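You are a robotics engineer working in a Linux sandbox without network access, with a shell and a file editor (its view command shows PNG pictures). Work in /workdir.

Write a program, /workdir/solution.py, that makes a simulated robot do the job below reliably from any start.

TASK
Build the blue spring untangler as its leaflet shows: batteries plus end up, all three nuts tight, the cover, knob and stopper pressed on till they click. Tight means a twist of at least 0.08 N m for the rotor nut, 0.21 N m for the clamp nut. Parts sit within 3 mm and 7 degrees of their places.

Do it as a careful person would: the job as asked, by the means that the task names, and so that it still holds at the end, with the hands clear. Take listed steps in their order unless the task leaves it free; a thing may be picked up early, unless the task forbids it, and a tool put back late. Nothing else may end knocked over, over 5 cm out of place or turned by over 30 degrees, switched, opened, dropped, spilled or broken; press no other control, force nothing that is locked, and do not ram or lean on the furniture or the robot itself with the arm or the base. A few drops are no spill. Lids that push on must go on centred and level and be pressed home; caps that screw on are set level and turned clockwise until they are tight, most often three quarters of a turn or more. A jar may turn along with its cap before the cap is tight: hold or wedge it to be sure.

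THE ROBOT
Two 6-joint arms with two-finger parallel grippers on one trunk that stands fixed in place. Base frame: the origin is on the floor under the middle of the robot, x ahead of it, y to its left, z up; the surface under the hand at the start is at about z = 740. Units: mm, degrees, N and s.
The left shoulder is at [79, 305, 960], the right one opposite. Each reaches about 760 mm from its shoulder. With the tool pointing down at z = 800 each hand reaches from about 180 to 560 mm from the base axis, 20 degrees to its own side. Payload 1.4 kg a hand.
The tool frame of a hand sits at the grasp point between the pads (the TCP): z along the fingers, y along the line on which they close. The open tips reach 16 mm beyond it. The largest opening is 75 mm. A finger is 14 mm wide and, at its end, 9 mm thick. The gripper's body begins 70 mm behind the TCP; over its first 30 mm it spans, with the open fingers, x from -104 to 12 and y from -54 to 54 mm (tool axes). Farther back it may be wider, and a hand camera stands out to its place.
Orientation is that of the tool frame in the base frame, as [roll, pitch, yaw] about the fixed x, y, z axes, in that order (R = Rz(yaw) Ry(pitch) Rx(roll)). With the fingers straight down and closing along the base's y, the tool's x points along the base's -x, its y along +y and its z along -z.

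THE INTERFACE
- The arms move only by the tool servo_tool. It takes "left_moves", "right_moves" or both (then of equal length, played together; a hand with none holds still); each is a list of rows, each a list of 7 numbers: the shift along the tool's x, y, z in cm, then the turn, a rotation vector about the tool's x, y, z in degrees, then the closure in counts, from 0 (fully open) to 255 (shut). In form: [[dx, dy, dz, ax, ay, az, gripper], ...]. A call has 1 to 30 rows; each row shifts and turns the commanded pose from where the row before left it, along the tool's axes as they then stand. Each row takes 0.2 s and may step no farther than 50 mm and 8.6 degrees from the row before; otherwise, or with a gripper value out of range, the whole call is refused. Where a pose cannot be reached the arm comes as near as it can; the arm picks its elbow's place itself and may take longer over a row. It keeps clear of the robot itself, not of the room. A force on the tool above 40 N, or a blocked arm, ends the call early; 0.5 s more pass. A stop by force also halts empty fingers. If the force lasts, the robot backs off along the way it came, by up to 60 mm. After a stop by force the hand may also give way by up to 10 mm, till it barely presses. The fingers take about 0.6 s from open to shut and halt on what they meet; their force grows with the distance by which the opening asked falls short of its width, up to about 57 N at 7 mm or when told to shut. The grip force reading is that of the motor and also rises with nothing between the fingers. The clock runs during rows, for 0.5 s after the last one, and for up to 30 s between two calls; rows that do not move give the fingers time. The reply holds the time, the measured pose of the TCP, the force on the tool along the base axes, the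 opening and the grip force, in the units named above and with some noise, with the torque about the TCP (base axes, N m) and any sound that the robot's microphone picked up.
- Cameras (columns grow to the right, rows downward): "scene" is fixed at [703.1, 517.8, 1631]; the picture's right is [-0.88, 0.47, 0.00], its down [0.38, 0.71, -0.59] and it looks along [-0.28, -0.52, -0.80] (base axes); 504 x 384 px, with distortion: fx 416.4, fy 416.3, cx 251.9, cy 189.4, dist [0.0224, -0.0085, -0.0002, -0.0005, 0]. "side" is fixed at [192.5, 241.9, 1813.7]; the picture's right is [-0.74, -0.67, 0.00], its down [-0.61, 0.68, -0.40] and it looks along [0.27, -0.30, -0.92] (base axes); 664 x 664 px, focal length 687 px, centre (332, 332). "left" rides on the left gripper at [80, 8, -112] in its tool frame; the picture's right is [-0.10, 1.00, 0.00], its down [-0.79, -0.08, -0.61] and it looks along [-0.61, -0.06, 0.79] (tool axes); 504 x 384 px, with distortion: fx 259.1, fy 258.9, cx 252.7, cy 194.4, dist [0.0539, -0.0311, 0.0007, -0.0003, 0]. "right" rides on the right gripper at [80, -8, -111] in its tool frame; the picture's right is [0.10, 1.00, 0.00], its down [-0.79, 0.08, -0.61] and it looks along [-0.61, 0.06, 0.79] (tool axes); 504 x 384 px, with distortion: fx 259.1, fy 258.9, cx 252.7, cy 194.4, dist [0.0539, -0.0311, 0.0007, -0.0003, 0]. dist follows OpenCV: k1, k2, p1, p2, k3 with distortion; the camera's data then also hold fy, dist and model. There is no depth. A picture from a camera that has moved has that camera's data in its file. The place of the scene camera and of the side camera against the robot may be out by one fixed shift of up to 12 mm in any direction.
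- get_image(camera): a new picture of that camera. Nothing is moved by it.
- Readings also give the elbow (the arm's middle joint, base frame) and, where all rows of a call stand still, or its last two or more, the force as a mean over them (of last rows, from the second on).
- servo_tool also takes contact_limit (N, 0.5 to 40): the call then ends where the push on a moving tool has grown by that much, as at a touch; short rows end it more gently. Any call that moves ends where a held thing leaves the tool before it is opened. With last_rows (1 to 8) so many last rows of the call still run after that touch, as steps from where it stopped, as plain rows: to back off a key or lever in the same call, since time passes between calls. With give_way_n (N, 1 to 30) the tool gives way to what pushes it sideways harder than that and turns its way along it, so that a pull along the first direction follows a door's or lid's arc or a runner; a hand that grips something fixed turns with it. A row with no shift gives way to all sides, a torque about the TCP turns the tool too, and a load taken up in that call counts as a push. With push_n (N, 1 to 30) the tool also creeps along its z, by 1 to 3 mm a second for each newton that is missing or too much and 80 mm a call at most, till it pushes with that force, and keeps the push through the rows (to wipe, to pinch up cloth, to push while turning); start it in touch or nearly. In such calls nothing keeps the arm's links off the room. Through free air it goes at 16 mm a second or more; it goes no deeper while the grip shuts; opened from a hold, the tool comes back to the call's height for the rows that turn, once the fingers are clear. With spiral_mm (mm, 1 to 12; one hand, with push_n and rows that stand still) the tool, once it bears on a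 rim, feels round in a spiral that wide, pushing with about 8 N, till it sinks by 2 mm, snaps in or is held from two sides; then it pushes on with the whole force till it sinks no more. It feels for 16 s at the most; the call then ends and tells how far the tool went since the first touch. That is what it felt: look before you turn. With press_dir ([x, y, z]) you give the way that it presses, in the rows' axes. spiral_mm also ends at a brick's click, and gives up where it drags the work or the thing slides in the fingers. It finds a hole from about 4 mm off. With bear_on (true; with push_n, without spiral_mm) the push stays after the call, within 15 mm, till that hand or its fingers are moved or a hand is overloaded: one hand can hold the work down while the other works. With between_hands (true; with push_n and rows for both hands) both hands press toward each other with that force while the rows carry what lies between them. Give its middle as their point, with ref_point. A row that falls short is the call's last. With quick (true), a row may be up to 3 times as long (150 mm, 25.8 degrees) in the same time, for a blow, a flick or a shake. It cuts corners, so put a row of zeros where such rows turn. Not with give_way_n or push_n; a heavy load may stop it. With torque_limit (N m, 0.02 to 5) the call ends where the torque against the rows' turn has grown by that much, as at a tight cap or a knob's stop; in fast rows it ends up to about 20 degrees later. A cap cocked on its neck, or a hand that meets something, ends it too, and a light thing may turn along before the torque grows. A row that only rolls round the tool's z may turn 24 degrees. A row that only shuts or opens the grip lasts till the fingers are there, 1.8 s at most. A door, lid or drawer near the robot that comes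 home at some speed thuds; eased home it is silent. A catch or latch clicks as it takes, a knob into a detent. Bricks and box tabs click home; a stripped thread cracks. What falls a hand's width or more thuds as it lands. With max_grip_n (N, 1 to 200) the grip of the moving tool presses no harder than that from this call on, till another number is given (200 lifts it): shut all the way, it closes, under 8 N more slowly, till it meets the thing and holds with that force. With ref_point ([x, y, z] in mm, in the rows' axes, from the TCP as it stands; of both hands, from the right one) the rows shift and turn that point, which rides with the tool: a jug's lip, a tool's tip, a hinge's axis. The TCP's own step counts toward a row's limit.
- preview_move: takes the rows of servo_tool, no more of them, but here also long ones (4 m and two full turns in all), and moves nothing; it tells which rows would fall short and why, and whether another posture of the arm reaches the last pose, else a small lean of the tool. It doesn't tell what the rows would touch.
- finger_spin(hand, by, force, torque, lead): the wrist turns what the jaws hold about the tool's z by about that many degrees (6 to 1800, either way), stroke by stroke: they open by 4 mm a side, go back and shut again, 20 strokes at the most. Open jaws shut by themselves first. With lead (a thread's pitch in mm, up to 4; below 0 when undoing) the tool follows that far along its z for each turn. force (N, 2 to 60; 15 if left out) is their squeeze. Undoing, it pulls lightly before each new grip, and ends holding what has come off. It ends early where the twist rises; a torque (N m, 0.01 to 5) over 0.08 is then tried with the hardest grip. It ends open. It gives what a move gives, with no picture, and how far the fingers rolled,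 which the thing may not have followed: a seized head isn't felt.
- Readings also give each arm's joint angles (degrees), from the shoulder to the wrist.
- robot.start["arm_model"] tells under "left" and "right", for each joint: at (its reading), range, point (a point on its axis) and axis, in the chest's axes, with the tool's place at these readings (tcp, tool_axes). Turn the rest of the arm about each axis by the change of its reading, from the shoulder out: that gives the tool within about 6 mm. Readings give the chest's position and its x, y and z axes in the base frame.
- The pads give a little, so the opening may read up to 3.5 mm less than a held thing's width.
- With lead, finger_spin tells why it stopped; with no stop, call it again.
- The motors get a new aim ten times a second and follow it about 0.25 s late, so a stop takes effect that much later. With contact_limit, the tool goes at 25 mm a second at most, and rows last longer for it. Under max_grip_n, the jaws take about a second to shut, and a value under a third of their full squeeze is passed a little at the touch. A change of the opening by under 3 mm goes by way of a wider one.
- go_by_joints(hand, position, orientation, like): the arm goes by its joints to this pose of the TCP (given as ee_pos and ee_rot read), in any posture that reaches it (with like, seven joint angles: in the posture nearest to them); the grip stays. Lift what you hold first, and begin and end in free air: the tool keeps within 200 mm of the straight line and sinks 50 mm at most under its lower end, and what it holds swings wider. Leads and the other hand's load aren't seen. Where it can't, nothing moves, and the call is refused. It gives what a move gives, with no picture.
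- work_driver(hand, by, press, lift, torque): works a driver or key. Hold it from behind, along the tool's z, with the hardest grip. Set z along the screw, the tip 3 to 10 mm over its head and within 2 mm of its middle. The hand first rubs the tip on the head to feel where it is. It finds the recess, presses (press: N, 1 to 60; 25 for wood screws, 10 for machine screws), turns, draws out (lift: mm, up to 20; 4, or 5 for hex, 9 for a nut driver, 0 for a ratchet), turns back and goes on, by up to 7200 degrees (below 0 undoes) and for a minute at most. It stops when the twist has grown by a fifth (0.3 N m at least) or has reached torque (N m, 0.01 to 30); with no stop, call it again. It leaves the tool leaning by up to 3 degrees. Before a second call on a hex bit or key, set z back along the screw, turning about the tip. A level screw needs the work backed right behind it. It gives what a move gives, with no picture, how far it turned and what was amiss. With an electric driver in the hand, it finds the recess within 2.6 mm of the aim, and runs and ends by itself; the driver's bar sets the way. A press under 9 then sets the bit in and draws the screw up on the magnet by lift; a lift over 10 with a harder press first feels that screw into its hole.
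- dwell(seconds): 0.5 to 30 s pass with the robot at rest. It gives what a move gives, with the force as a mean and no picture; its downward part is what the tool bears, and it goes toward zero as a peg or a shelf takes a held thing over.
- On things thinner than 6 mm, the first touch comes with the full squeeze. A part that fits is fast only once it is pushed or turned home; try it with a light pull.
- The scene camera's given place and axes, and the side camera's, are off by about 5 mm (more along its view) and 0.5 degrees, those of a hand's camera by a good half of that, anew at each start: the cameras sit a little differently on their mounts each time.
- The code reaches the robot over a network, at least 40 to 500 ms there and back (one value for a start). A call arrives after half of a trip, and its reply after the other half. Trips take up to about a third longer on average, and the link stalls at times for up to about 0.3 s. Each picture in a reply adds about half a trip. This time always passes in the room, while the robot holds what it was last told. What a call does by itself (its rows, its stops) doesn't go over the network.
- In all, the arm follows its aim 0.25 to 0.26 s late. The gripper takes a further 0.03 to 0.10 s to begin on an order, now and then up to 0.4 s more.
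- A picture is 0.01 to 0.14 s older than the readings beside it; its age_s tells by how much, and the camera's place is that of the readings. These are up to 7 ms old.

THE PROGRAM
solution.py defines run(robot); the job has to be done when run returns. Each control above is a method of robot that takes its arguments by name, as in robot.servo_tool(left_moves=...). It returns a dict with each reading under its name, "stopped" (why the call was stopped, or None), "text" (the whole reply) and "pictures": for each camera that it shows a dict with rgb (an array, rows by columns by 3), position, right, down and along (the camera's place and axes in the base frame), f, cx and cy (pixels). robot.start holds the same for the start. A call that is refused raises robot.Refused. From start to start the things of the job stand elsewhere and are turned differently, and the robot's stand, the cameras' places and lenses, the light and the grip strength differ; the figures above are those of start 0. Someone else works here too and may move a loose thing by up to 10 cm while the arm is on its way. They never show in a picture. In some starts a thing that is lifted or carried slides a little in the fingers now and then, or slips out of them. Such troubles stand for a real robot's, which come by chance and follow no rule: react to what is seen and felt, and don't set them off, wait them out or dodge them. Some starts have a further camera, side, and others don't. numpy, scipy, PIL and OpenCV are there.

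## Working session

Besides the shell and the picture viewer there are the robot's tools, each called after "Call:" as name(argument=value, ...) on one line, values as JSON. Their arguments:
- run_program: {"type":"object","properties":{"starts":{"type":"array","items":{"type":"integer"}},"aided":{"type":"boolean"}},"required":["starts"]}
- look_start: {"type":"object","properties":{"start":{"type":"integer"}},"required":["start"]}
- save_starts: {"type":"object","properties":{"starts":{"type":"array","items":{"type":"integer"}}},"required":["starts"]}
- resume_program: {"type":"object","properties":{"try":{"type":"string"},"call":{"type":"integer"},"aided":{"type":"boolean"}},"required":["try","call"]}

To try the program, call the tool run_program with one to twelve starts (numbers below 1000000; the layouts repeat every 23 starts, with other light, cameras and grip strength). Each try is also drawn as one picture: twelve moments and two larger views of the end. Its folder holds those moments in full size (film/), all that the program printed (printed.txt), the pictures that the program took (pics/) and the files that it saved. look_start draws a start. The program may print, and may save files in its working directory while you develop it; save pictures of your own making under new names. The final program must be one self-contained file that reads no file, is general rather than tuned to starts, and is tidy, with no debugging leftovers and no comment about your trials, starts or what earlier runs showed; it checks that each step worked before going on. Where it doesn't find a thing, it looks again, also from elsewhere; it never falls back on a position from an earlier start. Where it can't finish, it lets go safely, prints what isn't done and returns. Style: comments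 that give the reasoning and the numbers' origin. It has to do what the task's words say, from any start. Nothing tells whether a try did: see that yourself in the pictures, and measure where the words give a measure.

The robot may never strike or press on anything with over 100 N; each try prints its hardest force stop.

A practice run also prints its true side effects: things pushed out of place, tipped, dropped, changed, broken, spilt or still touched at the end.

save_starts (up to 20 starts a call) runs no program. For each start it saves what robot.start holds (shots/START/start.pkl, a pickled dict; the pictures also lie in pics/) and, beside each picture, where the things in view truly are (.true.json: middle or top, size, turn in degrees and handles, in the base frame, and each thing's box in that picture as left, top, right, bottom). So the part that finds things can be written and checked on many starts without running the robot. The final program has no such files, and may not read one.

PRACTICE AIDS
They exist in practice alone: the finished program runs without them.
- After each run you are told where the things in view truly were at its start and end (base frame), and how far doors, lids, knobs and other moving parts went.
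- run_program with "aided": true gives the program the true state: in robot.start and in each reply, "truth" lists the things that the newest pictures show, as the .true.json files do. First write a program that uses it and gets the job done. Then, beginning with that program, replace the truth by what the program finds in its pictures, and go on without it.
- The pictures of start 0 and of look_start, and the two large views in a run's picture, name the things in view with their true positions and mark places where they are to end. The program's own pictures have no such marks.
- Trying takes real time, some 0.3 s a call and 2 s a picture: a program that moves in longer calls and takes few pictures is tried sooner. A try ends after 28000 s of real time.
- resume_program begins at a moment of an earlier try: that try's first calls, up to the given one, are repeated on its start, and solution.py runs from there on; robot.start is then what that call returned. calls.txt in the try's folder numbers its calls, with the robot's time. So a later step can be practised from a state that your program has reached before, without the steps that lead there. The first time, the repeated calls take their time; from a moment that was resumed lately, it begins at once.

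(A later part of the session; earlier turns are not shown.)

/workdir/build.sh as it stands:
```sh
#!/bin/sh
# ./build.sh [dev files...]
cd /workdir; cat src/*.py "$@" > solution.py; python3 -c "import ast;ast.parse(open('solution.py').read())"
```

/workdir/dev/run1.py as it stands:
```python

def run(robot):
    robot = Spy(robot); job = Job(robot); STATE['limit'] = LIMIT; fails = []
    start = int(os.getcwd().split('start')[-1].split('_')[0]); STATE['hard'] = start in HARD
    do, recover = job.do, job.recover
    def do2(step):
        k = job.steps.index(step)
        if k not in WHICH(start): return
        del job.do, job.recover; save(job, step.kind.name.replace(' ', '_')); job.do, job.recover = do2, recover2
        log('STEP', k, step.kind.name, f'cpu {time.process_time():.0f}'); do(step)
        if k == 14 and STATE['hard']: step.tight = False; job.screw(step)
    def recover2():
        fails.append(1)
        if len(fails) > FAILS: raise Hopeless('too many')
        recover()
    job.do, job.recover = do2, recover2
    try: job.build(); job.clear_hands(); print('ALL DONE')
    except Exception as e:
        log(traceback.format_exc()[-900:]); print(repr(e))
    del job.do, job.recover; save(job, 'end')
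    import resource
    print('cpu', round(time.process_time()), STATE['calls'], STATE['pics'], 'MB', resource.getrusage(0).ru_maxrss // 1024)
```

```bash
cd /workdir && cat src/6_workshop.py dev/hooks.py
```

```text
# ---------------------------------------------------------------- looking and getting about

MARGIN = 30.0  # kept in free air, where an arm trails its aim and sags by up to a centimetre


def union(meshes):
    return sum(meshes[1:], meshes[0])


class Workshop(Bench):
    """The bench with the two arms: pictures that correct the belief, and ways through the air.

    focus is the part that the belief follows; holder is the arm that has it, if any. fallen lists the kinds of
    which one has been dropped: only such a part is ever taken to lie upside down.
    """

    LEVEL = pose([[0, 0, 1], [1, 0, 0], [0, 1, 0]], 0)  # a hand's camera hangs upside down

    def __init__(self, robot):
        belief = Belief('base', 'part', *[(hand, what) for hand in ('left', 'right') for what in ('offsets', 'mount', 'play')])
        super().__init__(belief, [Arm(robot, belief, hand) for hand in ('left', 'right')])
        self.robot, self.focus, self.holder, self.offset = robot, None, None, np.eye(4)
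        self.surveyed, self.base_seen, self.in_sight, self.fallen = False, False, False, []

    def other(self, arm):
        return self.arms[arm is self.arms[0]]

    def attend(self, part, mm, degrees):
        """Follow a part that rests somewhere, known this well along and about the base's axes."""
        middle = shift(*part.middle())
        self.focus, self.holder, self.offset = part, None, inv(middle) @ part.T
        turns = part.kind.fold or lean(part.T) % 170 > 10
        self.belief.reset('part', middle, spread(mm, degrees * np.array([1, 1, 1 if turns else 0.01])))

    def anchor(self, q=None):
        return (self.holder.tool(q) if self.holder else self.belief['base']) @ self.belief['part'] @ self.offset

    def placed(self):
        """The pose of the part in focus in the base's frame, brought up to date."""
        self.focus.T = inv(self.belief.base()) @ self.anchor().T
        return self.focus.T

    def built(self):
        return union([BASE] + [part.kind.mesh.at(part.T) for part in self.parts if part.fitted and part is not self.focus])

    def loose(self, *without):
        if self.focus:
            self.placed()
        return [part.kind.mesh.at(self.world(part.T)) for part in self.parts
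                if part not in without and (not part.fitted or part is self.focus)]

    def observe(self, view, mesh, anchor, others, least=0.5):
        """Fit a mesh, whose pose anchor() estimates, among the other meshes; learn from the fit if it is good."""
        def predict():
            return view.arm.camera(view.q).inv() @ anchor()

        expected, scene = predict().T, Scene(union(others).at(inv(view.arm.camera(view.q).T)))
        doubt = self.belief.doubt(predict()) + spread(0.25, 0.15)
        corners = mesh.V[::1 + len(mesh.V) // 12]
        moved = [view.pixel(move(expected @ twist(x), corners)) for x in np.vstack([np.zeros(6), np.linalg.cholesky(doubt).T])]
        pixels = np.median(norm(norm(np.array(moved[1:]) - moved[0]).T))
        starts = [expected]
        if pixels > 4:
            reach = int(min(3 * pixels, 80))
            starts += [best_shift(view, mesh, Rz(roll) @ expected, reach, scene) for roll in ((-4, 0, 4) if pixels > 12 else (0,))]
        sigmas = (4, 3, 2, 1.5, 1, 0.7) if pixels > 4 else (3, 2, 1.2, 0.7) if pixels > 1.8 else (2, 1.4, 1, 0.7)
        step = 3.0 if len(mesh.V) > 600 else 2.0
        fit = max((Fit(view, mesh, expected, doubt, scene, start, sigmas, step) for start in starts), key=lambda fit: fit.proof)
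        fit.good = fit.share >= least and fit.count >= 20
        if fit.good:
            self.belief.learn(predict, fit, doubt)
            view.T = view.arm.camera(view.q).T
        return fit

    def see_base(self, view):
        """Where the base does not fit, it may have slid; that is believed only if it then fits much better."""
        def observe(least):
            return self.observe(view, self.built(), lambda: self.belief['base'], others, least)

        before, others = self.belief.base(), self.loose() + [arm.mesh() for arm in self.arms]
        fit = observe(0.45 if self.surveyed else 0.5)
        if self.surveyed and not fit.good and fit.count > 200:
            known = self.belief.P.copy()
            self.belief.blur('base', spread((6, 6, 0), (0, 0, 3)))
            fit = observe(max(fit.share + 0.12, 0.5))
            self.belief.P = self.belief.P if fit.good else known
        if self.surveyed:
            self.rebase(before)
        return fit

    def see_focus(self, view):
        others = self.loose(self.focus) + [self.built().at(self.belief.base())] + [arm.mesh() for arm in self.arms]
        fit = self.observe(view, self.focus.kind.mesh, self.anchor, others, 0.55)
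        self.placed()
        return fit

    def see_fingers(self, view):
        arm = view.arm
        return self.observe(view, fingers(arm.width), arm.tool, [PALM.at(arm.tool().T)])

    def look(self, arm):
        """A picture of the part in focus; whether that was where it should be, or had only slid in the fingers."""
        view = arm.view()
        self.base_seen = self.see_base(view).good
        fit = self.see_focus(view)
        if self.holder and fit.count >= 20 and fit.proof < 0.55:
            self.belief.blur('part', spread((4, 0.2, 4), (0.5, 6, 0.5)))
            fit = self.see_focus(view)
        self.in_sight = fit.count >= 20
        return fit.good

    def cargo(self, arm, q):
        """Points of the arm at the reading q, with what it holds."""
        if arm is not self.holder:
            return arm.points(q)
        return np.vstack([arm.points(q), move(self.anchor(q).T, self.focus.kind.points[::4])])

    def clearance(self, arm, *postures):
        """A function of the arm's reading: its distance from the room, and from the other arm in those postures.

        The other arm counts 35 mm larger, since the robot keeps a distance of its own. While a part is missing,
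        it might stand anywhere.
        """
        floor = TABLE + max((kind.height for kind in self.missing()), default=0)
        room = cKDTree(self.obstacles(self.focus if self.holder else None))
        mates = [cKDTree(self.cargo(self.other(arm), q)) for q in postures if np.isfinite(q).all()]

        def gap(q):
            P = self.cargo(arm, q)
            return min([P[:, 2].min() - floor, room.query(P, distance_upper_bound=70)[0].min()]
                       + [mate.query(P, distance_upper_bound=105)[0].min() - 35 for mate in mates])

        return gap

    def way_up(self, arm, q, margin=MARGIN):
        """Readings from q straight up until the hand is that far from all things, or as far as the arm reaches."""
        gap, T, way = self.clearance(arm), arm.tool(q).T, [q]
        for higher in arm.joints(np.array([up(z) @ T for z in range(10, 200, 10)])):
            if gap(way[-1]) >= margin or np.isinf(strain(higher)):
                break
            way.append(higher)
        return way

    def route(self, arm, start, goal, margin):
        """Postures through which to go, as low as keeps the margin, and the share of the margin that they keep.

        Where an end has less room than that, the way need only gain room as it leaves it.
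        """
        def raised(q, level):
            while forward(arm.side, q)[2, 3] < level and q[1] > -40:
                q = np.minimum(q + [0, -2, 0, 2, 0, 0], np.maximum(HIGHEST - 5, q))
            return q

        gap, ends, best = self.clearance(arm, self.other(arm).q), np.array([start, goal]), (-np.inf, [])
        at_ends = np.array([np.clip(gap(q), 3, margin) * 0.9 for q in ends])
        tucked = [np.array([q[0], -5, 105, 55, q[4] / 2, q[5]]) for q in ends]
        for middle in ([], tucked):
            for level in (0, 830, 880, 930, 980, 1040):
                via = [raised(start, level), *middle, raised(goal, level)]
                corners, kept = [start] + via + [goal], 1
                for a, b in zip(corners, corners[1:]):
                    for q in np.linspace(a, b, 2 + int((np.abs(b - a) / [1.5, 1.5, 2.5, 4, 4, 8]).max()))[1:-1]:
                        if kept > best[0]:
                            kept = min(kept, gap(q) / min(margin, *(at_ends + 2 * np.abs(q - ends).max(1))))
                if kept > best[0]:
                    best = kept, [q for before, q in zip(corners, via) if min(norm(q - before), norm(q - goal)) > 0.1]
                if best[0] >= 1:
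                    return best
        return best

    def travel(self, arm, goal, then=None, margin=MARGIN, within=None):
        """Go to the reading goal, first straight up out of any tight place, and with a pause at each corner.

        The other arm makes room if it is in the way, there or at the reading then.
        """
        if not np.isfinite(goal).all():
            raise Setback('out of reach')
        mate, out = self.other(arm), self.way_up(arm, arm.q, margin)
        near = cKDTree(mate.points())
        crowded = min(near.query(self.cargo(arm, q))[0].min() for q in (goal, goal if then is None else then)) < 60
        kept, via = (0, []) if crowded else self.route(arm, out[-1], goal, margin)
        if kept < 0.9 and mate is not self.holder and np.abs(mate.q - self.parking(mate)).max() > 5:
            self.park(mate)
            kept, via = self.route(arm, out[-1], goal, margin)
        if kept < 0.6:
            raise Setback('no free way')
        way = arm.shaken([q + arm.sag for q in out], [0] + [1.4] * len(out))[1:]
        way += [q for corner in out[1:][-1:] + via for q in (corner, corner)]
        pace = 0.75 if arm is self.holder else 1.0
        if within:
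            arm.settle(goal, within, way, pace)
        else:
            arm.send(way + [goal, goal], pace)

    def come_over(self, arm, T, height=RISE):
        """Go to at least this height over the tool pose T, and higher until there is room all round; returns how high."""
        if not np.isfinite(arm.joints(up(height) @ T)).all():
            raise Setback('out of reach')
        way = self.way_up(arm, arm.joints(up(height) @ T))
        self.travel(arm, way[-1], arm.joints(T), within=4)
        return height + 10 * (len(way) - 1)

    def withdraw(self, arm):
        """Straight up, until there is room all round, or as far as the arm reaches."""
        way = arm.joints(np.array([up(z) @ arm.tool().T for z in np.linspace(0, RISE, 9)]))
        way = [arm.q] + list(way[np.isfinite(way).all(1)][1:])
        way += self.way_up(arm, way[-1])[1:]
        arm.settle(way[-1], 5, arm.shaken(way[1:], [1.4] * (len(way) - 2)))

    @staticmethod
    def parking(arm):
        return np.array([45 * arm.side, -10, 100, 60, 0, 0])

    def park(self, arm):
        out, goal = self.way_up(arm, arm.q), self.parking(arm)
        via = self.route(arm, out[-1], goal, MARGIN)[1]
        arm.send(arm.shaken(out, [1.4] * len(out))[1:] + [q for corner in out[-1:] + via for q in (corner, corner)] + [goal])

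    def vantage(self, arm, points, elevations, distances, unlike=(), postures=(), margin=MARGIN, worst=np.inf):
        """The cost and the reading of the best place from which to see the points (world).

        It should look along none of the directions unlike, and keep clear of the other arm in those postures.
        The points are put 22 degrees off the camera's axis, in the middle of what the fingers leave free.
        """
        target = points.mean(0)
        azimuth, elevation, distance, roll = (x.ravel() for x in np.meshgrid(
            bearing(target - shoulder(arm.side)) + np.arange(-120, 121, 15), elevations, distances, (-45, -20, 0, 20, 45)))
        sight = Rz(azimuth) @ Ry(elevation)
        cameras = sight @ self.LEVEL @ Rz(roll) @ Rx(-22)
        cameras[:, :3, 3] = target - distance[:, None] * sight[:, :3, 0]
        q = arm.joints(cameras @ inv(arm.lens))
        cost = strain(q) + (distance / 120) ** 2 + np.abs(elevation - elevations[0]) / 15
        cost += np.nan_to_num(np.abs(q - arm.q)).sum(1) / 200
        for direction in unlike:
            cost += 5 * (sight[:, :3, 0] @ unit(direction)) ** 4
        for x in postures:
            tips = (cameras @ inv(arm.lens))[:, :3, 3]
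            cost[cKDTree(self.cargo(self.other(arm), x)).query(tips)[0] < margin + 50] = np.inf
        gap, best = self.clearance(arm, *postures), (worst, None)
        things = union([self.built().at(self.belief.base())] + self.loose(self.focus) + [self.other(arm).mesh(x) for x in postures[:1]])
        for k in np.argsort(cost)[:250]:
            if cost[k] >= best[0]:
                break
            room = gap(q[k])
            if room >= margin:
                P = move(inv(cameras[k]), points)
                hidden = np.mean((1 - Scene(things.at(inv(cameras[k]))).cast(P)[1]) * P[:, 2] > 3)
                total = cost[k] + 8 * hidden + max(1 - (room - margin) / 15, 0)
                best = (total, q[k]) if total < best[0] else best
        return best

    def spot_base(self, picture):
        """The base's pose from a fixed camera, or None: the largest patches of its blue, then the shape's edges."""
        view, fits = View(picture), []
        hue, saturation, _ = cv2.split(cv2.cvtColor(view.rgb, cv2.COLOR_RGB2HSV))
        blue = cv2.morphologyEx(((hue > 95) & (hue < 112) & (saturation > 70)).astype(np.uint8), cv2.MORPH_OPEN, np.ones((5, 5)))
        _, _, stats, centres = cv2.connectedComponentsWithStats(blue)
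        mesh = self.built()
        for k in 1 + np.argsort(-stats[1:, 4])[:2]:
            for yaw in (0, -10, 10, -20, 20, -30, 30):
                middle = view.on_plane(centres[k], TABLE + 30)[0]
                T = inv(view.T) @ shift(*middle[:2], TABLE) @ Rz(yaw) @ shift(33, -28, 0)
                fits.append(Fit(view, mesh, T, spread((30, 30, 5), (0.5, 0.5, 8)), None,
                                best_shift(view, mesh, T, 12), (2, 1.2, 1, 0.7), 2.0))
        fit = max(fits, key=lambda fit: fit.proof, default=None)
        if fit and fit.share > 0.52:
            T = view.T @ fit.T
            return shift(*T[:2, 3], TABLE) @ Rz(bearing(T[:, 0]))
        return None

    def find_base(self):
        """To within 15 mm, which is how well the fixed cameras' places are known; if need be with the arms drawn back."""
        pictures = self.robot.start['pictures']
        T = self.spot_base(pictures['scene'])
        for arm in self.arms if T is None else ():
            arm.send([np.array([arm.q[0], -10, 100, 60, 0, 0]), self.parking(arm)])
        for camera in ('scene', 'side'):
            if T is None and camera in pictures:
                T = self.spot_base(self.robot.get_image(camera=camera)['pictures'][camera])
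        if T is None:
            raise Hopeless('the base is not to be seen')
        self.belief.reset('base', T, spread((15, 15, 0), (0, 0, 2)))

    def calibrate(self, arm, prepare):
        """Pictures of the base from several sides, and of the fingers at several openings, tell the arm's errors.

        Until the first of them the hand may be 40 mm off, so it keeps well away.
        """
        points, sights, good = move(self.belief.base(), BASE.points(40)), [], []
        for opening, elevations in zip((75, 20, 48, 75, 30, 75, 60), ((55,), (35,), (60,), (40,)) * 2):
            margin = MARGIN if good else 65
            arm.opening = opening
            q = self.vantage(arm, points, elevations + (45,), (270, 330, 400), sights, margin=margin)[1]
            self.travel(arm, q, margin=margin)
            view = arm.view()
            self.see_fingers(view)
            good += [prepare(view)] if self.see_base(view).good else []
            sights.append(points.mean(0) - view.T[:3, 3])
            if len(good) == 4:
                return good[1:]
        raise Setback(f'the {arm.hand} camera does not make out the base')


# ================================================================ development only
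import pickle, time, os, traceback, sys
np.set_printoptions(precision=1, suppress=True, linewidth=200)
LOG = open('log.txt', 'a', buffering=1)
STATE = dict(calls=0, pics=0, job=None, t=0, depth=0, truth={})
def log(*a): print(f"{STATE['calls']:4d} {STATE['t']:5.0f}s" + ' ' * STATE['depth'], *a, file=LOG)
_init = Setback.__init__
def setback_init(self, *a): _init(self, *a); log('SETBACK', *a)
Setback.__init__ = setback_init
def six(x): return np.r_[x[:3], np.degrees(x[3:])]
def where(T): return f"{T[:3, 3]} lean {lean(T):.1f} yaw {bearing(T[:, 0]):.1f}"
class Spy:
    def __init__(s, robot): s.r, s.start, s.Refused = robot, robot.start, robot.Refused
    def __getattr__(s, name):
        def call(**k):
            try: r = getattr(s.r, name)(**k)
            except s.r.Refused as e:
                log('REFUSED', name, e); raise
            STATE['calls'] += 1; STATE['t'] = r.get('time_s', STATE['t']); STATE['pics'] += name == 'get_image'
            if name == 'get_image': STATE['seen'] = r.get('truth')
            keys = set(k for k in r)
            extra = [l for l in r['text'].split('\n') if l.split(':')[0] not in keys and l.strip() and name != 'get_image']
            if extra or r.get('stopped'): log('  text:', r.get('stopped'), extra)
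            if STATE['t'] > STATE.get('limit', 1e9): raise TimeoutError('time limit')
            for k2 in r:
                if k2 not in s.start and 'mean' not in k2 and 'stops so far' not in k2 and k2 not in ('truth', 'taken') and 'allow' not in k2: log('  key:', k2, r[k2])
            return r
        return call
def overlay(view, mesh, T, others, name, k=3):
    uv = view.pixel(move(T, mesh.V)); lo = np.clip(uv.min(0) - 25, 0, view.size - 30).astype(int); hi = np.clip(uv.max(0) + 25, lo + 30, view.size).astype(int)
    k = int(np.clip(520 // (hi - lo).max(), 1, 5))
    im = cv2.resize((255 * (view.rgb[lo[1]:hi[1], lo[0]:hi[0]] / 255.) ** .7).astype('uint8'), None, fx=k, fy=k, interpolation=cv2.INTER_CUBIC)[..., ::-1].copy()
    e = Edges(view, mesh, T, others, 2.5)
    for (u, v), o in zip(view.pixel(move(T, e.P)) - lo, e.sign == 0): cv2.circle(im, (int(((u + .5) * k - .5) * 16), int(((v + .5) * k - .5) * 16)), 11, (0, 255, 0) if o else (0, 0, 255), -1, cv2.LINE_AA, 4)
    os.makedirs('fits', exist_ok=True); cv2.imwrite(f'fits/{name}.jpg', im[::-1, ::-1], [cv2.IMWRITE_JPEG_QUALITY, 92])
_observe = Workshop.observe
def observe(self, view, mesh, anchor, others, *a, **k):
    before = (view.arm.camera(view.q).inv() @ anchor()); sd = six(np.sqrt(np.diag(self.belief.doubt(before)))); scene = Scene(union(others).at(inv(view.arm.camera(view.q).T)))
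    fit = _observe(self, view, mesh, anchor, others, *a, **k)
    name = 'base' if len(mesh.V) > 600 else 'fingers' if mesh.tone[0] < 0 else 'part'
    if fit.count:
        log(f"  {view.arm.hand[0]} {name} {'ok ' if fit.good else 'BAD'} sh {fit.share:.2f} pr {fit.proof:.2f} n {fit.count} d {norm(fit.T[:3, 3]):.0f} dx {six(untwist(inv(before.T) @ fit.T))} sd {sd}" + (f" -> {where(self.placed())}" + told(self, self.focus) if name == 'part' else ''))
        if name == 'part' or not fit.good or STATE['pics'] < 10: overlay(view, mesh, fit.T, scene, f"{STATE['calls']:04d}_{name}")
    if name != 'fingers':
        with open('views.pkl', 'ab') as f: pickle.dump((STATE['calls'], STATE['pics'], view.arm.hand, name, fit.good, inv(self.belief.base()) @ view.T, self.focus and (self.focus.kind.name, self.focus.T, bool(self.holder)), view.arm.width, view.q), f)
    return fit
Workshop.observe = observe
def traced(cls, name, after=None):
    f = getattr(cls, name)
    def g(self, *a, **k):
        d = [x.kind.name if hasattr(x, 'kind') else x.hand if isinstance(x, Arm) else round(float(x), 1) if np.isscalar(x) and not isinstance(x, str) else '' for x in a]
        if not after: log(name, *d)
        STATE['depth'] += 1
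        try: r = f(self, *a, **k)
        finally: STATE['depth'] -= 1
        if after: log(name, *d, after(self, r, *a))
        return r
    setattr(cls, name, g)
def carry_text(c):
    if c is None: return 'NONE'
    T = c.start @ c.G; U = c.end @ c.G; f = lambda T: f"{bearing(-T[:3, 0]):.0f}/{math.degrees(math.asin(-T[2, 0])):.0f}"
    return f"{c.arm.hand} cost {c.cost:.0f} {f(T)}>{f(U)} open {c.opening:.0f}/{c.release:.0f} tcp {c.G[:3, 3]}"
for n in ('inspect', 'take', 'insert', 'align', 'press', 'let_go', 'watch', 'calibrate', 'screw', 'survey', 'recover', 'set_down', 'check', 'search', 'do', 'confirm', 'shift_aside', 'put_away', 'make_room'):
    if hasattr(Job, n): traced(Job, n)
traced(Job, 'plan', lambda s, r, *a: f"{r[0].kind.name} {carry_text(r[1])} final {r[2]} cpu {time.process_time():.0f}")
for n in ('bear',): traced(Job, n, lambda s, r, *a: f"{where(s.placed())} w {s.holder.width} F {s.holder.reply[s.holder.hand + '_wrist_force']}")
traced(Job, 'travel', lambda s, r, arm, q, *a: f"{q} miss {arm.miss(q):.1f}")
traced(Job, 'park', lambda *a: '')
_grip = Arm.grip
def grip(s, opening, squeeze=200, then=()):
    _grip(s, opening, squeeze, then)
    if not len(then): log(f"grip {opening:.0f} w {s.width} force {s.reply[s.hand + '_grasp_force']}")
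Arm.grip = grip
_settle = Arm.settle
def settle(self, q, *a, **k):
    c = STATE['calls']; _settle(self, q, *a, **k); log(f"  settle calls {STATE['calls'] - c} miss {self.miss(q):.1f} sag {np.round(self.sag * 10)}")
Arm.settle = settle
KN = {'battery cell': CELL, 'beater peg': PEG, 'spacer ring': SPACER, 'beater rotor': ROTOR, 'untangler drum': DRUM, 'outlet chute': SLIDE, 'spring cup': BIN, 'drum plate': PLATE, 'feed hopper': HOPPER, 'battery cover': COVER, 'speed knob': DIAL, 'rotor nut': ROTOR_NUT, 'clamp nut': CLAMP_NUT}
KINDS_BY_NAME = {k.name: k for k in (*KN.values(), STOPPER)}
def true_pose(t):
    k = KN[t['name']]; R = Rz(t['yaw'] + (0 if k is CLAMP_NUT else 90))
    if t['tilt'] > 10: return shift(*t['centre'][:2], 740) @ R @ k.rests[1]
    return shift(*t['centre'][:2], t['foot_top_z'][0]) @ R
def true_base(B): return shift(535.4 if B[0, 3] < 560 else 585.4, round((B[1, 3] - 54.5) / 50) * 50 + 54.5, 740)
def told(job, part):
    seen = [t for t in STATE.get('seen') or [] if KN.get(t['name']) is part.kind]
    if not seen: return ''
    TB = inv(true_base(job.belief.base())); t = min(seen, key=lambda t: norm(move(TB, t['centre']) - part.middle()))
    return f" | err {part.middle() - move(TB, t['centre'])} true tilt {t['tilt']} yaw {wrap(t['yaw'] + 90):.0f}"
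_prepare = Finder.prepare
def prepare(self, v):
    with open('survey.pkl', 'ab') as f: pickle.dump((STATE['pics'], v.arm.hand, inv(self.belief.base()) @ v.T, v.arm.tool().T, v.T, self.belief.base()), f)
    return _prepare(self, v)
Finder.prepare = prepare
_prove = Finder.prove
def prove(self, *a):
    score, part = _prove(self, *a)
    if score > .42: log(f'  prove {part.kind.name} {score:.2f} {where(part.T)}' + told(self, part))
    return score, part
Finder.prove = prove
_enough = Wrench.enough
def enough(self, twists):
    ok = _enough(self, twists)
    if STATE.get('hard'): ok = len(twists) == 16 and ok
    if ok or len(twists) == 16: log('  twists', ok, *twists, 'grip', self.arm.reply[self.arm.hand + '_grasp_force'])
    return ok
Wrench.enough = enough
traced(Wrench, 'measure', lambda s, r: f"height {s.height:.2f} base {bearing(s.shop.room[:, 0]):.1f}")
traced(Wrench, 'run_down'); traced(Wrench, 'tighten')
traced(Job, 'swing', lambda s, r, st: f"{r[0].hand} {r[3][0]}>{r[3][-1]} open {r[2]} tilt {-math.degrees(math.asin(r[1][2, 0])):.0f} cpu {time.process_time():.0f}")
def felt(self, arm, seat):
    r, h = arm.reply, arm.hand; lag = backward(arm.side, arm.aim) - arm.q; x = untwist(arm.aim @ inv(forward(arm.side, arm.q)))
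    log(f"  felt w {arm.width} grip {r[h + '_grasp_force']} F {r[h + '_wrist_force']} tq {r[h + '_ft_torque']} lag {np.round(lag * 100).astype(int)} turn {math.degrees(x[5]):.2f} at {bearing(arm.tool().T[:, 1]) - 90:.1f} z {self.height(seat):.1f}")
Job.felt = felt
class Saver(pickle.Pickler):
    def persistent_id(s, o):
        if isinstance(o, Spy): return 'robot'
        if isinstance(o, Kind): return o.name
        if isinstance(o, type) and o.__name__ in globals() and globals()[o.__name__] is o and o.__module__ == Job.__module__: return 'class ' + o.__name__
def save(job, tag):
    with open(f"state_{STATE['calls']:04d}_{tag}.pkl", 'wb') as f: Saver(f).dump((job, STATE['calls']))
def load(path, robot):
    class Loader(pickle.Unpickler):
        def persistent_load(s, p): return robot if p == 'robot' else globals()[p[6:]] if p.startswith('class ') else KINDS_BY_NAME[p]
    job, STATE['calls'] = Loader(open(path, 'rb')).load(); return job
```

```bash
cd /workdir && cat src/7_finding.py; cat lib.py lg.sh pk.py p1.py
```

```text
# ---------------------------------------------------------------- finding the parts

def ramp(x, none, full):
    return np.clip((x - none) / (full - none), 0, 1)


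def colours(rgb, grey, table):
    """How well each pixel fits each of the kit's colours, from 0 to 1; the masks show grey fingers and the table.

    Logarithms of red and blue over green don't change with the light. Hues and least strengths are those
    measured on the parts; wood has hue -45 and strength 0.3. Where the table shines it is as grey as a part,
    so a grey part must also stand out from the table round it.
    """
    def split(picture):
        log = np.log(picture + np.float32(10))
        return log[..., ::2] - log[..., 1:2], log.mean(2)

    bare = np.where(table[..., None], rgb, np.median(rgb[table], 0).astype(np.uint8))[::4, ::4]
    tint, light = split(cv2.GaussianBlur(rgb.astype(np.float32), (0, 0), 0.7))
    usual_tint, usual_light = split(cv2.resize(cv2.medianBlur(bare.copy(), 37), rgb.shape[1::-1]))
    light, odd, tint = light - usual_light, norm(tint - usual_tint), tint - np.median(tint[grey], 0)
    hue, strength = np.degrees(np.arctan2(tint[..., 1], tint[..., 0])), norm(tint)
    paint = {name: ramp(np.abs(wrap(hue - middle)), 1.6 * wide, wide) * ramp(strength, 0.6 * least, least)
             for name, middle, wide, least in (('red', -6, 17, 0.6), ('green', -142, 25, 0.4), ('yellow', -74, 13, 0.7),
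                                               ('purple', 63, 25, 0.35), ('wood', -48, 25, 0.18))}
    steel = ramp(strength, 0.3, 0.2) * ramp(tint[..., 0] - tint[..., 1], 0.3, 0.15) * ramp(np.hypot(light / 0.35, odd / 0.17), 0.5, 1)
    return dict(paint, steel=steel, dark=steel * ramp(light, 0.3, 0), light=steel * ramp(light, -0.2, 0.2))


def headings(kind, rest, step):
    """The turns about the vertical that give a part in this rest another look."""
    if lean(rest) % 170 > 10:
        return range(0, 180 if kind is PEG else 360, step)
    return range(0, 360 // kind.fold, step) if kind.fold else [0]


class Finder(Workshop):
    """Finds parts by their colour and outline in one picture, and proves them by their edges in several.

    A part seen clearly scores over 0.7 and one in poor light over 0.55; shadows, sheen and parts taken for
    other parts mostly stay under 0.55. So a middling score counts only once no better has turned up.
    """

    GRID = np.dstack(np.meshgrid(np.arange(*AREA[:2], 2.0), np.arange(*AREA[2:], 2.0), [15.0]))
    SURE, LIKELY, WORTH_A_LOOK = 0.66, 0.53, 0.42

    def grid(self):
        return move(self.room, self.GRID)

    def prepare(self, view):
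        """Give a picture what the finder needs: the camera's place in the base's frame, and the colours."""
        view.place, to_camera = inv(self.belief.base()) @ view.T, inv(view.T)
        view.hidden = view.outline(union([arm.mesh() for arm in self.arms] + [SLAB]).at(to_camera), 4)
        grey = view.outline(fingers(view.arm.width).at(to_camera @ view.arm.tool().T)) > 0
        P = move(inv(view.place), self.grid())
        view.grid = view.pixel(P)
        view.near = (P[..., 2] > 50) & (norm(P) < 520) & view.free(view.grid.reshape(-1, 2)).reshape(P.shape[:2])
        table = np.zeros_like(view.hidden)
        table[tuple(view.grid[view.near].astype(int).T[::-1])] = 1
        table = cv2.dilate(table, np.ones((5, 5))) > view.outline(union([BASE, LEAFLET.at(self.leaflet)]).at(inv(view.place)))
        view.paint = colours(view.rgb, grey, table | (table.sum() < 100))
        return view

    def stage(self, views):
        """Note in each picture what is known to stand in it, and mark the pixels where that might pass for a part.

        The base's blue and the tray pass for none (0), the plate only for light ones (1), the rest for any (2).
        """
        meshes = [BASE, FURNITURE.at(self.room), LEAFLET.at(self.leaflet)] + [part.kind.mesh.at(part.T) for part in self.parts]
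        marks = [2 * (BASE.tone < 1), 2 * (FURNITURE.V[FURNITURE.F, 0].max(1) > TRAY[1]), 2]
        marks += [2 - (part.kind is PLATE) for part in self.parts]
        scenery, marks = union(meshes), np.concatenate([np.full(len(mesh.F), mark) for mesh, mark in zip(meshes, marks)])
        for view in views:
            seen = scenery.at(inv(view.place))
            view.scene, view.marks = Scene(seen), 2 * view.hidden + view.outline(seen, 2, marks)

    @staticmethod
    def unexplained(view, kind):
        """The paint of this kind's colour, where nothing that is known accounts for it."""
        return np.float32(np.where(view.marks > (kind.colour not in ('light', 'steel')), 0.15, view.paint[kind.colour]))

    def find_leaflet(self, views):
        """Its foot is where wood gives way to paper; it stands within 25 mm and 5 degrees of its usual place."""
        poses = np.array([LEAFLET_PLACE @ shift(x, 0, 0) @ Rz(yaw) for x in range(-26, 27, 2) for yaw in np.arange(-5, 5.1, 0.5)])
        foot, score = np.arange(-180, 181, 8.0)[:, None] * [0, 1, 0, 0] + [0, 0, 0, 1], np.zeros(len(poses))
        for view in views:
            before, on = (view.pixel(np.einsum('nij,kj->nki', inv(view.place) @ poses, foot + offset)[..., :3])
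                          for offset in ([-3, 0, 0, 0], [1.2, 0, 3, 0]))
            free = view.free(on.reshape(-1, 2)).reshape(len(poses), -1).all(0)
            score += ((sample(view.paint['wood'], before) * sample(view.paint['light'], on))[:, free]).sum(1)
        self.leaflet = poses[np.argmax(score)]

    def patches(self, view, kind):
        """Unexplained patches of the kind's colour and about its size: how promising each is, and its cell of the grid."""
        flat, size = sample(self.unexplained(view, kind), view.grid), (kind.radius + kind.height / 2) / 6
        blob = (cv2.GaussianBlur(flat, (0, 0), size) - cv2.GaussianBlur(flat, (0, 0), 2.2 * size)) * view.near
        peaks = np.argwhere((blob > 0.12) & (blob == cv2.dilate(blob, np.ones((int(3 * size) | 1,) * 2))))
        far = norm(self.GRID[tuple(peaks.T)] - move(inv(self.room), view.place[:3, 3]))
        return sorted(zip(blob[tuple(peaks.T)] - far / 1500, map(tuple, peaks)))[-4:]

    @staticmethod
    def match(view, paint, kind, rest, pixel, floor):
        """How well the outline of a part that lies so fits the paint near this pixel, and its pose where it does best."""
        def lying(pixel):
            ray = view.rays(pixel)[0] @ view.place[:3, :3].T
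            at = view.place[:3, 3] + ray * (floor + move(rest, kind.middle)[2] - view.place[2, 3]) / min(ray[2], -0.1)
            return shift(*at[:2], floor) @ rest

        mask = view.outline(kind.mesh.at(inv(view.place) @ lying(pixel)), values=2 - kind.painted(rest))
        u, v, w, h = cv2.boundingRect(mask)
        if min(w, h) < 3 or not (mask == 1).any():
            return 0, rest
        mask, reach = np.pad(mask[v:v + h, u:u + w], 3), 4 + max(w, h) // 3
        inside, ring = mask == 1, cv2.dilate(mask, np.ones((7, 7))) * (mask == 0) > 0
        window = cv2.getRectSubPix(paint, (w + 6 + 2 * reach, h + 6 + 2 * reach), (u + (w - 1) / 2, v + (h - 1) / 2))
        score = cv2.matchTemplate(window, np.float32(inside / inside.sum() - 0.8 * ring / ring.sum()), cv2.TM_CCORR)
        _, best, _, offset = cv2.minMaxLoc(score)
        return best, lying(pixel + offset - reach)

    @staticmethod
    def showing(view, part):
        """The share of the part's painted faces that is in sight, and how much of that has the right colour."""
        kind, T = part.kind, inv(view.place) @ part.T
        P = move(T, kind.middle + (kind.points[::1 + len(kind.points) // 80] - kind.middle) * 0.85)
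        if P[:, 2].min() < 30 or norm(P[0]) > 520:
            return 0, 0
        face, far = Scene(kind.mesh.at(T)).cast(P)
        painted = (face >= 0) & kind.painted(part.T)[face]
        clear = painted & view.free(view.pixel(P)) & (view.scene.cast(P)[1] > far - 0.01)
        return (clear.sum() / painted.sum(), sample(view.paint[kind.colour], view.pixel(P[clear])[None]).mean()) if clear.any() else (0, 0)

    def verify(self, kind, T, views, reach=0):
        """Move a part to where its edges fit all these views best; with reach (px), from farther off.

        Returns the evidence, which grows with the edges found and so tells like poses apart, the score, and the part.
        """
        belief, middle, seen = Belief('part', 'camera'), shift(*move(T, kind.middle)), []
        belief.reset('part', middle, spread((5, 5, 4 if len(views) > 1 else 1), (0.7, 0.7, 8)))

        def predict():
            return belief['camera'].inv() @ belief['part'] @ (inv(middle) @ T)

        for view in views:
            belief.reset('camera', view.place, spread(1.5, 0.35))
            expected, doubt = predict().T, belief.doubt(predict())
            start = best_shift(view, kind.mesh, expected, reach, view.scene) if reach else None
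            fit = Fit(view, kind.mesh, expected, doubt, view.scene, start, step=2.0)
            seen.append((fit.proof * min(self.showing(view, Part(kind, view.place @ fit.T))[1] + 0.4, 1), fit.count))
            if fit.share > 0.5:
                belief.learn(predict, fit, doubt)
        score, count = np.array(seen).T
        # standing is by far the likeliest way to lie
        return ((score - 0.45 - 0.06 * (lean(T) > 10) - 0.06 * (lean(T) > 150)) @ count, score @ count ** 0.5 / (np.sum(count ** 0.5) + 1),
                Part(kind, belief.value['part'] @ inv(middle) @ T))

    def prove(self, kind, view, cell, views):
        """The score and the pose of a part of this kind at this cell of a view, by it and the three nearest other views."""
        def best(trials, count):
            return sorted(trials, key=lambda trial: -trial[0])[:count]

        paint, P = self.unexplained(view, kind), move(inv(view.place) @ self.room, self.GRID[cell])
        floor = max(move(view.place, P * min(view.scene.cast(P[None])[1][0], 2))[2], 0)
        matches = [max((self.match(view, paint, kind, Rz(yaw) @ rest, view.grid[cell], floor) for yaw in headings(kind, rest, 30)),
                       key=lambda match: match[0]) for rest in kind.rests if lean(rest) < 150 or kind in self.fallen]
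        least = max(0.25, max(score for score, _ in matches) - 0.2)
        trials = [self.verify(kind, T, [view], 6) for score, T in matches if score > least and floor < HOUSING + 30]
        trials = [trial for trial in best(trials, 2) if trial[1] > 0.35]
        if not trials:
            return 0, None
        for _, _, part in list(trials):
            middle = shift(*part.middle())
            trials += [self.verify(kind, middle @ Rz(yaw) @ inv(middle) @ part.T, [view])
                       for yaw in headings(kind, part.T, 18 if lean(part.T) % 170 < 10 else 180)[1:]]
        part = best(trials, 1)[0][2]
        others = [other for other in sorted(views, key=lambda other: norm(other.place[:3, 3] - part.middle()))
                  if other is not view and self.showing(other, part)[0] > 0.7][:3]
        return best([self.verify(kind, part.T, [view] + others, 5) for _, _, part in best(trials, 4)], 1)[0][1:]

    def ground(self, part):
        """Set the part down exactly on what is under it, if it rests nearly so; whether it could be there at all."""
        kind, P = part.kind, np.vstack([self.HULL, move(self.room, self.STORES)] + [other.points() for other in self.parts if other is not part])
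        P = P[norm(P[:, :2] - part.middle()[:2]) < 70]
        rest = max(kind.rests, key=lambda rest: rest[2, :3] @ part.T[2, :3])
        turn = part.T[:3, :3] @ rest[:3, :3].T
        if lean(turn) < 4:
            level = shift(*part.middle()[:2], 0) @ Rz(bearing(turn[:, 0])) @ rest
            low, under = part.points()[:, 2].min(), cKDTree(part.points()[:, :2]).query(P[:, :2])[0] < 1.5
            floors = np.r_[0, P[under & (P[:, 2] < low + 5), 2]]
            part.T = up(floors.max()) @ level if floors.max() > low - 6 else part.T
        inner = move(part.T, kind.middle + (kind.points - kind.middle) * 0.7)
        apart = all(norm(other.middle() - part.middle()) > min(kind.radius, 12) for other in self.parts if other is not part)
        return apart and (not len(P) or np.mean(cKDTree(P).query(inner)[0] < 2) < 0.15)

    def find(self, fresh, views):
        """Add the missing parts that the fresh views show; returns the doubtful ones.

        The plate comes first, since others may stand on it, and then the most promising.
        """
        self.stage(views)
        patches = [(*patch, kind, view) for view in fresh for kind in self.missing() for patch in self.patches(view, kind)]
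        doubtful = []
        for _, cell, kind, view in sorted(patches, key=lambda patch: -patch[0] - (patch[2] is PLATE)):
            if kind in self.missing() and view.marks[tuple(view.grid[cell].astype(int)[::-1])] < 2:
                score, part = self.prove(kind, view, cell, views)
                if score > self.SURE and self.ground(part):
                    self.parts.append(part)
                    self.stage(views)
                elif score > self.WORTH_A_LOOK:
                    doubtful.append((score, part))
        for part in self.parts:
            if not part.fitted:
                self.ground(part)
        return doubtful

    def visit(self, points, elevations, distances, views):
        """A picture of these points (base's frame), from a side that the views don't show, by the arm better placed."""
        points, best = move(self.belief.base(), points), (np.inf, None, None)
        sights = [points.mean(0) - view.T[:3, 3] for view in views]
        for arm in sorted(self.arms, key=lambda arm: norm(points.mean(0) - shoulder(arm.side))):
            cost, q = self.vantage(arm, points, elevations, distances, [x for x in sights if norm(x) < 380], worst=best[0])
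            best = best if q is None else (cost, q, arm)
        _, q, arm = best
        if arm is None:
            raise Setback('there is no place to look from')
        arm.opening = 75
        self.travel(arm, q)
        view = arm.view()
        self.see_base(view)
        return self.prepare(view)

    def accept(self, doubtful, least):
        for score, part in sorted(doubtful, key=lambda trial: -trial[0]):
            if score > least and part.kind in self.missing() and self.ground(part):
                self.parts.append(part)

    def search(self, views, near=None):
        """Look about until no part is missing: closely at doubtful things, else where one is likeliest to be yet.

        That is where little has been seen, and near the place where one went missing.
        """
        cells, fresh, doubtful, looked = self.grid()[2::5, 2::5].reshape(-1, 3), views, [], []
        hope = 1.0 * (cKDTree(move(inv(self.belief.base()), self.obstacles(parts=[]))).query(cells)[0] > 14) * (cells[:, 0] < 205)
        hope[(cells[:, 0] > self.leaflet[0, 3]) & (np.abs(cells[:, 1] - self.leaflet[1, 3]) < 200)] = 0
        if near is not None:
            hope = 0.02 * hope + np.exp(-(norm(cells[:, :2] - near[:2]) / 90) ** 2)
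        for turn in range(36):
            doubtful += self.find(fresh, views)
            self.accept(doubtful, max(self.SURE - 0.013 * turn, self.LIKELY))
            if not self.missing():
                return
            for view in fresh:
                P = move(inv(view.place), cells)
                seen = view.near[2::5, 2::5].ravel().copy()
                seen[seen] = view.scene.cast(P[seen])[1] > 0.98
                hope *= 1 - 0.85 * seen * ramp(norm(P), 520, 330)
            score, part = max(((score, part) for score, part in doubtful if part.kind in self.missing() and self.ground(part)
                               and sum(norm(part.middle() - point) < 20 for point in looked) < 2),
                              key=lambda trial: trial[0], default=(0, None))
            if part and (score > self.LIKELY or turn % 3 == 2):
                points, distances = part.points()[::12], (180, 230, 290)
            else:
                heap = cv2.GaussianBlur(hope.reshape(self.GRID[2::5, 2::5].shape[:2]), (0, 0), 4, borderType=cv2.BORDER_CONSTANT)
                close = norm(cells - cells[np.argmax(heap)]) < 75
                points = cells[close][np.argsort(-hope[close])[:60:2]]
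                distances, hope = (250, 310, 370), hope * np.where(close, 0.6, 1)
            looked.append(points.mean(0))
            try:
                fresh = [self.visit(points, (60, 45, 75), distances, views)]
            except Setback:
                fresh = []
            views = views + fresh
        raise Hopeless('not to be found: ' + ', '.join(kind.name for kind in self.missing()))

    def inspect(self, part):
        """Find a loose part anew in close pictures from two sides, and any that these show to have left their places."""
        views = []
        for elevations in ((55, 40), (35, 50)):
            views.append(self.visit(part.points()[::12], elevations, (170, 220, 280, 340), views))
        self.stage(views)
        for other in list(self.parts):
            colour = [share for sight, share in (self.showing(view, other) for view in views) if sight > 0.8]
            if other is part or not other.fitted and colour and max(colour) < 0.15:
                self.parts.remove(other)
        self.stage(views)
        again = self.verify(part.kind, part.T, views, 6)[1:]
        self.accept([trial for trial in self.find(views, views) + [again] if norm(trial[1].middle() - part.middle()) < 12],
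                    self.LIKELY)
        if self.missing():
            self.search(views, part.middle())
        return min((other for other in self.parts if other.kind is part.kind and not other.fitted),
                   key=lambda other: norm(other.middle() - part.middle()))

    def survey(self):
        self.find_base()
        views = [view for arm in self.arms for view in self.calibrate(arm, self.prepare)]
        self.find_leaflet(views)
        self.search(views)
        self.surveyed = True
import glob,json,pickle,sys
for f in sorted(glob.glob('/workdir/src/*.py')): exec(open(f).read())
np.set_printoptions(precision=1,suppress=True,linewidth=200)
def loads(path):
    out=[]
    with open(path,'rb') as f:
        while True:
            try: out.append(pickle.load(f))
            except EOFError: return out
def pictures(run):
    return sorted(glob.glob(f'/workdir/runs/{run}/pics/*.png'))
def picture(path):
    d=json.load(open(path[:-4]+'.json')); d['rgb']=cv2.imread(path)[...,::-1].copy(); return d
def records(run):
    """per picture: dict(view with .place, call, hand, focus, width, q)"""
    P=[p for p in pictures(run) if not p.split('/')[-1].startswith('000')]; out={}
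    for call,pic,hand,name,good,place,focus,width,q in loads(f'/workdir/runs/{run}/views.pkl'):
        out[pic]=dict(call=call,pic=pic,hand=hand,place=place,focus=focus,width=width,q=q,path=P[pic-1],good=good,name=name)
    return [out[k] for k in sorted(out)]
def viewof(r):
    v=View(picture(r['path'])); v.place=r['place']; v.T=up(740)@v.place; return v
def lens(run,hand):
    d=picture(f'/workdir/runs/{run}/pics/000_{hand}.png'); return None
def crop(v,mesh,T,S=260,pad=8,others=None,both=True):
    uv=v.pixel(move(T,mesh.V));c=(uv.min(0)+uv.max(0))/2;r=np.ptp(uv,axis=0).max()/2+pad;k=S/2/r
    M=np.array([[-k,0,S/2+k*c[0]],[0,-k,S/2+k*c[1]]]);im=cv2.warpAffine((255*(v.rgb/255.)**.65).astype('uint8')[...,::-1].copy(),M,(S,S),flags=cv2.INTER_CUBIC);o=im.copy()
    e=Edges(v,mesh,T,others,1.5)
    for p,w in zip(v.pixel(move(T,e.P))@M[:,:2].T+M[:,2],e.sign): cv2.circle(o,tuple((p*16).astype(int)),12,(0,255,0) if w==0 else (0,0,255),-1,cv2.LINE_AA,4)
    return np.hstack([im,o]) if both else o
def sheet(ims,n):
    ims=ims+[ims[0]*0]*(-len(ims)%n);cv2.imwrite('/workdir/v/a.png',np.vstack([np.hstack(ims[i:i+n]) for i in range(0,len(ims),n)]))
LENS={'left':pose(np.c_[[-.10,1,0],[-.79,-.08,-.61],[-.61,-.06,.79]],[80,8,-112]),'right':pose(np.c_[[.10,1,0],[-.79,.08,-.61],[-.61,.06,.79]],[80,-8,-111])}
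for h in LENS:
    u,_,w=np.linalg.svd(LENS[h][:3,:3]); LENS[h][:3,:3]=u@w
def state(path):
    class Loader(pickle.Unpickler):
        def persistent_load(s,p): return None if p=='robot' else globals()[p[6:]] if p.startswith('class ') else {k.name:k for k in globals().values() if isinstance(k,Kind)}[p]
    return Loader(open(path,'rb')).load()[0]
#!/bin/sh
# lg.sh run from to [extra grep -v]
awk -v a=$2 -v b=$3 '$1+0>=a && $1+0<=b || $1+0==0' runs/$1/log.txt | grep -v "base ok\|fingers ok\|stops so far\|~~~\|^    \|${4:-zzzz}" | sed -e 's/sd \[[^]]*\]//' -e 's/  */ /g' | cut -c1-190
# pk.py NCOLS run:call ... -> whole pictures (turned upright) at or before these calls
from lib import *
ims=[]
for a in sys.argv[2:]:
    run,call=a.split(':');run='016_start'+run if run.isdigit() else run
    R=[r for r in records(run) if r['call']<=int(call)][-1]
    im=(255*(cv2.imread(R['path'])/255.)**.75).astype('uint8')[::-1,::-1].copy()
    if R['focus']:
        v=viewof(R);k={k.name:k for k in globals().values() if isinstance(k,Kind)}[R['focus'][0]]
        for p in v.size-1-v.pixel(move(inv(v.place)@R['focus'][1],k.points[::9])): cv2.circle(im,tuple(p.astype(int)),0,(0,255,0),-1)
    cv2.putText(im,f"{run[4:]}:{R['call']} {R['hand']}",(4,14),0,.5,(0,255,255));ims.append(im)
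sheet(ims,int(sys.argv[1]))
import sys,time,pickle
for f in ('1_geometry','2_shapes','5_planner'): exec(open(f'src/{f}.py').read())
np.set_printoptions(precision=1,suppress=True,linewidth=170)
L=pickle.load(open('layouts.pkl','rb'))
KN={'battery cell':CELL,'beater peg':PEG,'spacer ring':SPACER,'beater rotor':ROTOR,'untangler drum':DRUM,'outlet chute':SLIDE,'spring cup':BIN,'drum plate':PLATE,'feed hopper':HOPPER,'battery cover':COVER,'speed knob':DIAL,'rotor nut':ROTOR_NUT,'clamp nut':CLAMP_NUT}
def true_base(s):
    x,y=L[s][0][:2,3];return shift(535.4 if x<560 else 585.4,round((y-8-54.5)/50)*50+54.5,740)
def true_pose(t):
    k=KN[t['name']];R=Rz(t['yaw']+(0 if k is CLAMP_NUT else 90))
    if t['tilt']>10: return shift(*t['centre'][:2],740)@R@k.rests[1]
    return shift(*t['centre'][:2],t['foot_top_z'][0])@R
class A:
    def __init__(s,side): s.side=side
    def joints(s,T): return backward(s.side,T)
class Bf:
    def __init__(s,B): s.B=B
    def base(s): return s.B
def desc(c):
    T=c.start@c.G;U=c.end@c.G;f=lambda T:f"{bearing(-T[:3,0]+T[:3,2]*0):.0f}/{math.degrees(math.asin(-T[2,0])):.0f}"
    return f"{'LR'[c.arm.side<0]} {c.cost:.0f} {f(T)}>{f(U)}"
if __name__=='__main__':
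  for s in [int(a) for a in sys.argv[1:]] or range(23):
    B=true_base(s);b=Bench(Bf(B),[A(1),A(-1)]);t0=time.time()
    b.parts=[Part(KN[t['name']],inv(B)@true_pose(t)) for t in L[s][1]];b.parts.append(Part(STOPPER,shift(-250,-400,0)));out=[]
    def do(p,c):
        p.T=inv(B)@c.end
        if lean(p.T)<10: p.T=shift(*p.T[:3,3])@Rz(bearing(p.T[:,0]))
    for k in range(4):
        p=b.hemmed_in()
        if p is None: break
        c=b.aside(p,b.obstacles(p));out.append(f'early {p.kind.name} '+(desc(c) if c else 'NONE'))
        if c is None: break
        do(p,c)
    for st in b.steps:
        p=min([p for p in b.parts if p.kind is st.kind and not p.fitted],key=lambda p:lean(p.T));txt=[]
        for k in range(5):
            o,c,final=b.plan(p,st)
            if c is None: txt.append(f'NONE at {p.T[:2,3]} r={min(norm((B@p.T)[:2,3]-shoulder(x)[:2]) for x in (1,-1)):.0f}');break
            txt.append(('' if o is p else o.kind.name+' ')+desc(c)+('' if np.allclose(c.G,c.reach) else ' skew%.0f'%np.degrees(norm(untwist(inv(c.G)@c.reach)[3:]))));do(o,c)
            if final: break
        p.T=b.seat(st);p.fitted=True;st.part=p
        if len(txt)>1 or c is None or c.cost>12: out.append(f"{st.kind.name}: "+' | '.join(txt))
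    print(s,B[:2,3],f'{time.time()-t0:.0f}s','; '.join(out),flush=True)
```

```bash
cd /workdir && tail -qn1 runs/016_*/printed.txt; cat > dev/cfg.py <<'EOF'

LIMIT, FAILS, HARD = 1350, 4, (98, 99)
def WHICH(start): return (3, 4, 5, 6, 7, 8, 10) if start in (92, 98, 104, 109) else (10, 12, 13, 14, 15, 16) if start in (94, 99, 106, 102) else (4, 5, 7, 8, 9, 10, 11, 12, 15, 16)
EOF
./build.sh dev/hooks.py dev/cfg.py dev/run1.py && python3 -c "
import solution" && echo ok
```

```text
cpu 248 337 119 MB 303
cpu 327 629 146 MB 367
cpu 225 584 123 MB 300
cpu 195 699 133 MB 309
cpu 102 116 46 MB 339
cpu 102 94 32 MB 327
cpu 244 607 149 MB 307
cpu 196 186 74 MB 308
cpu 215 514 122 MB 326
cpu 175 279 102 MB 326
cpu 221 560 128 MB 423
ok
```

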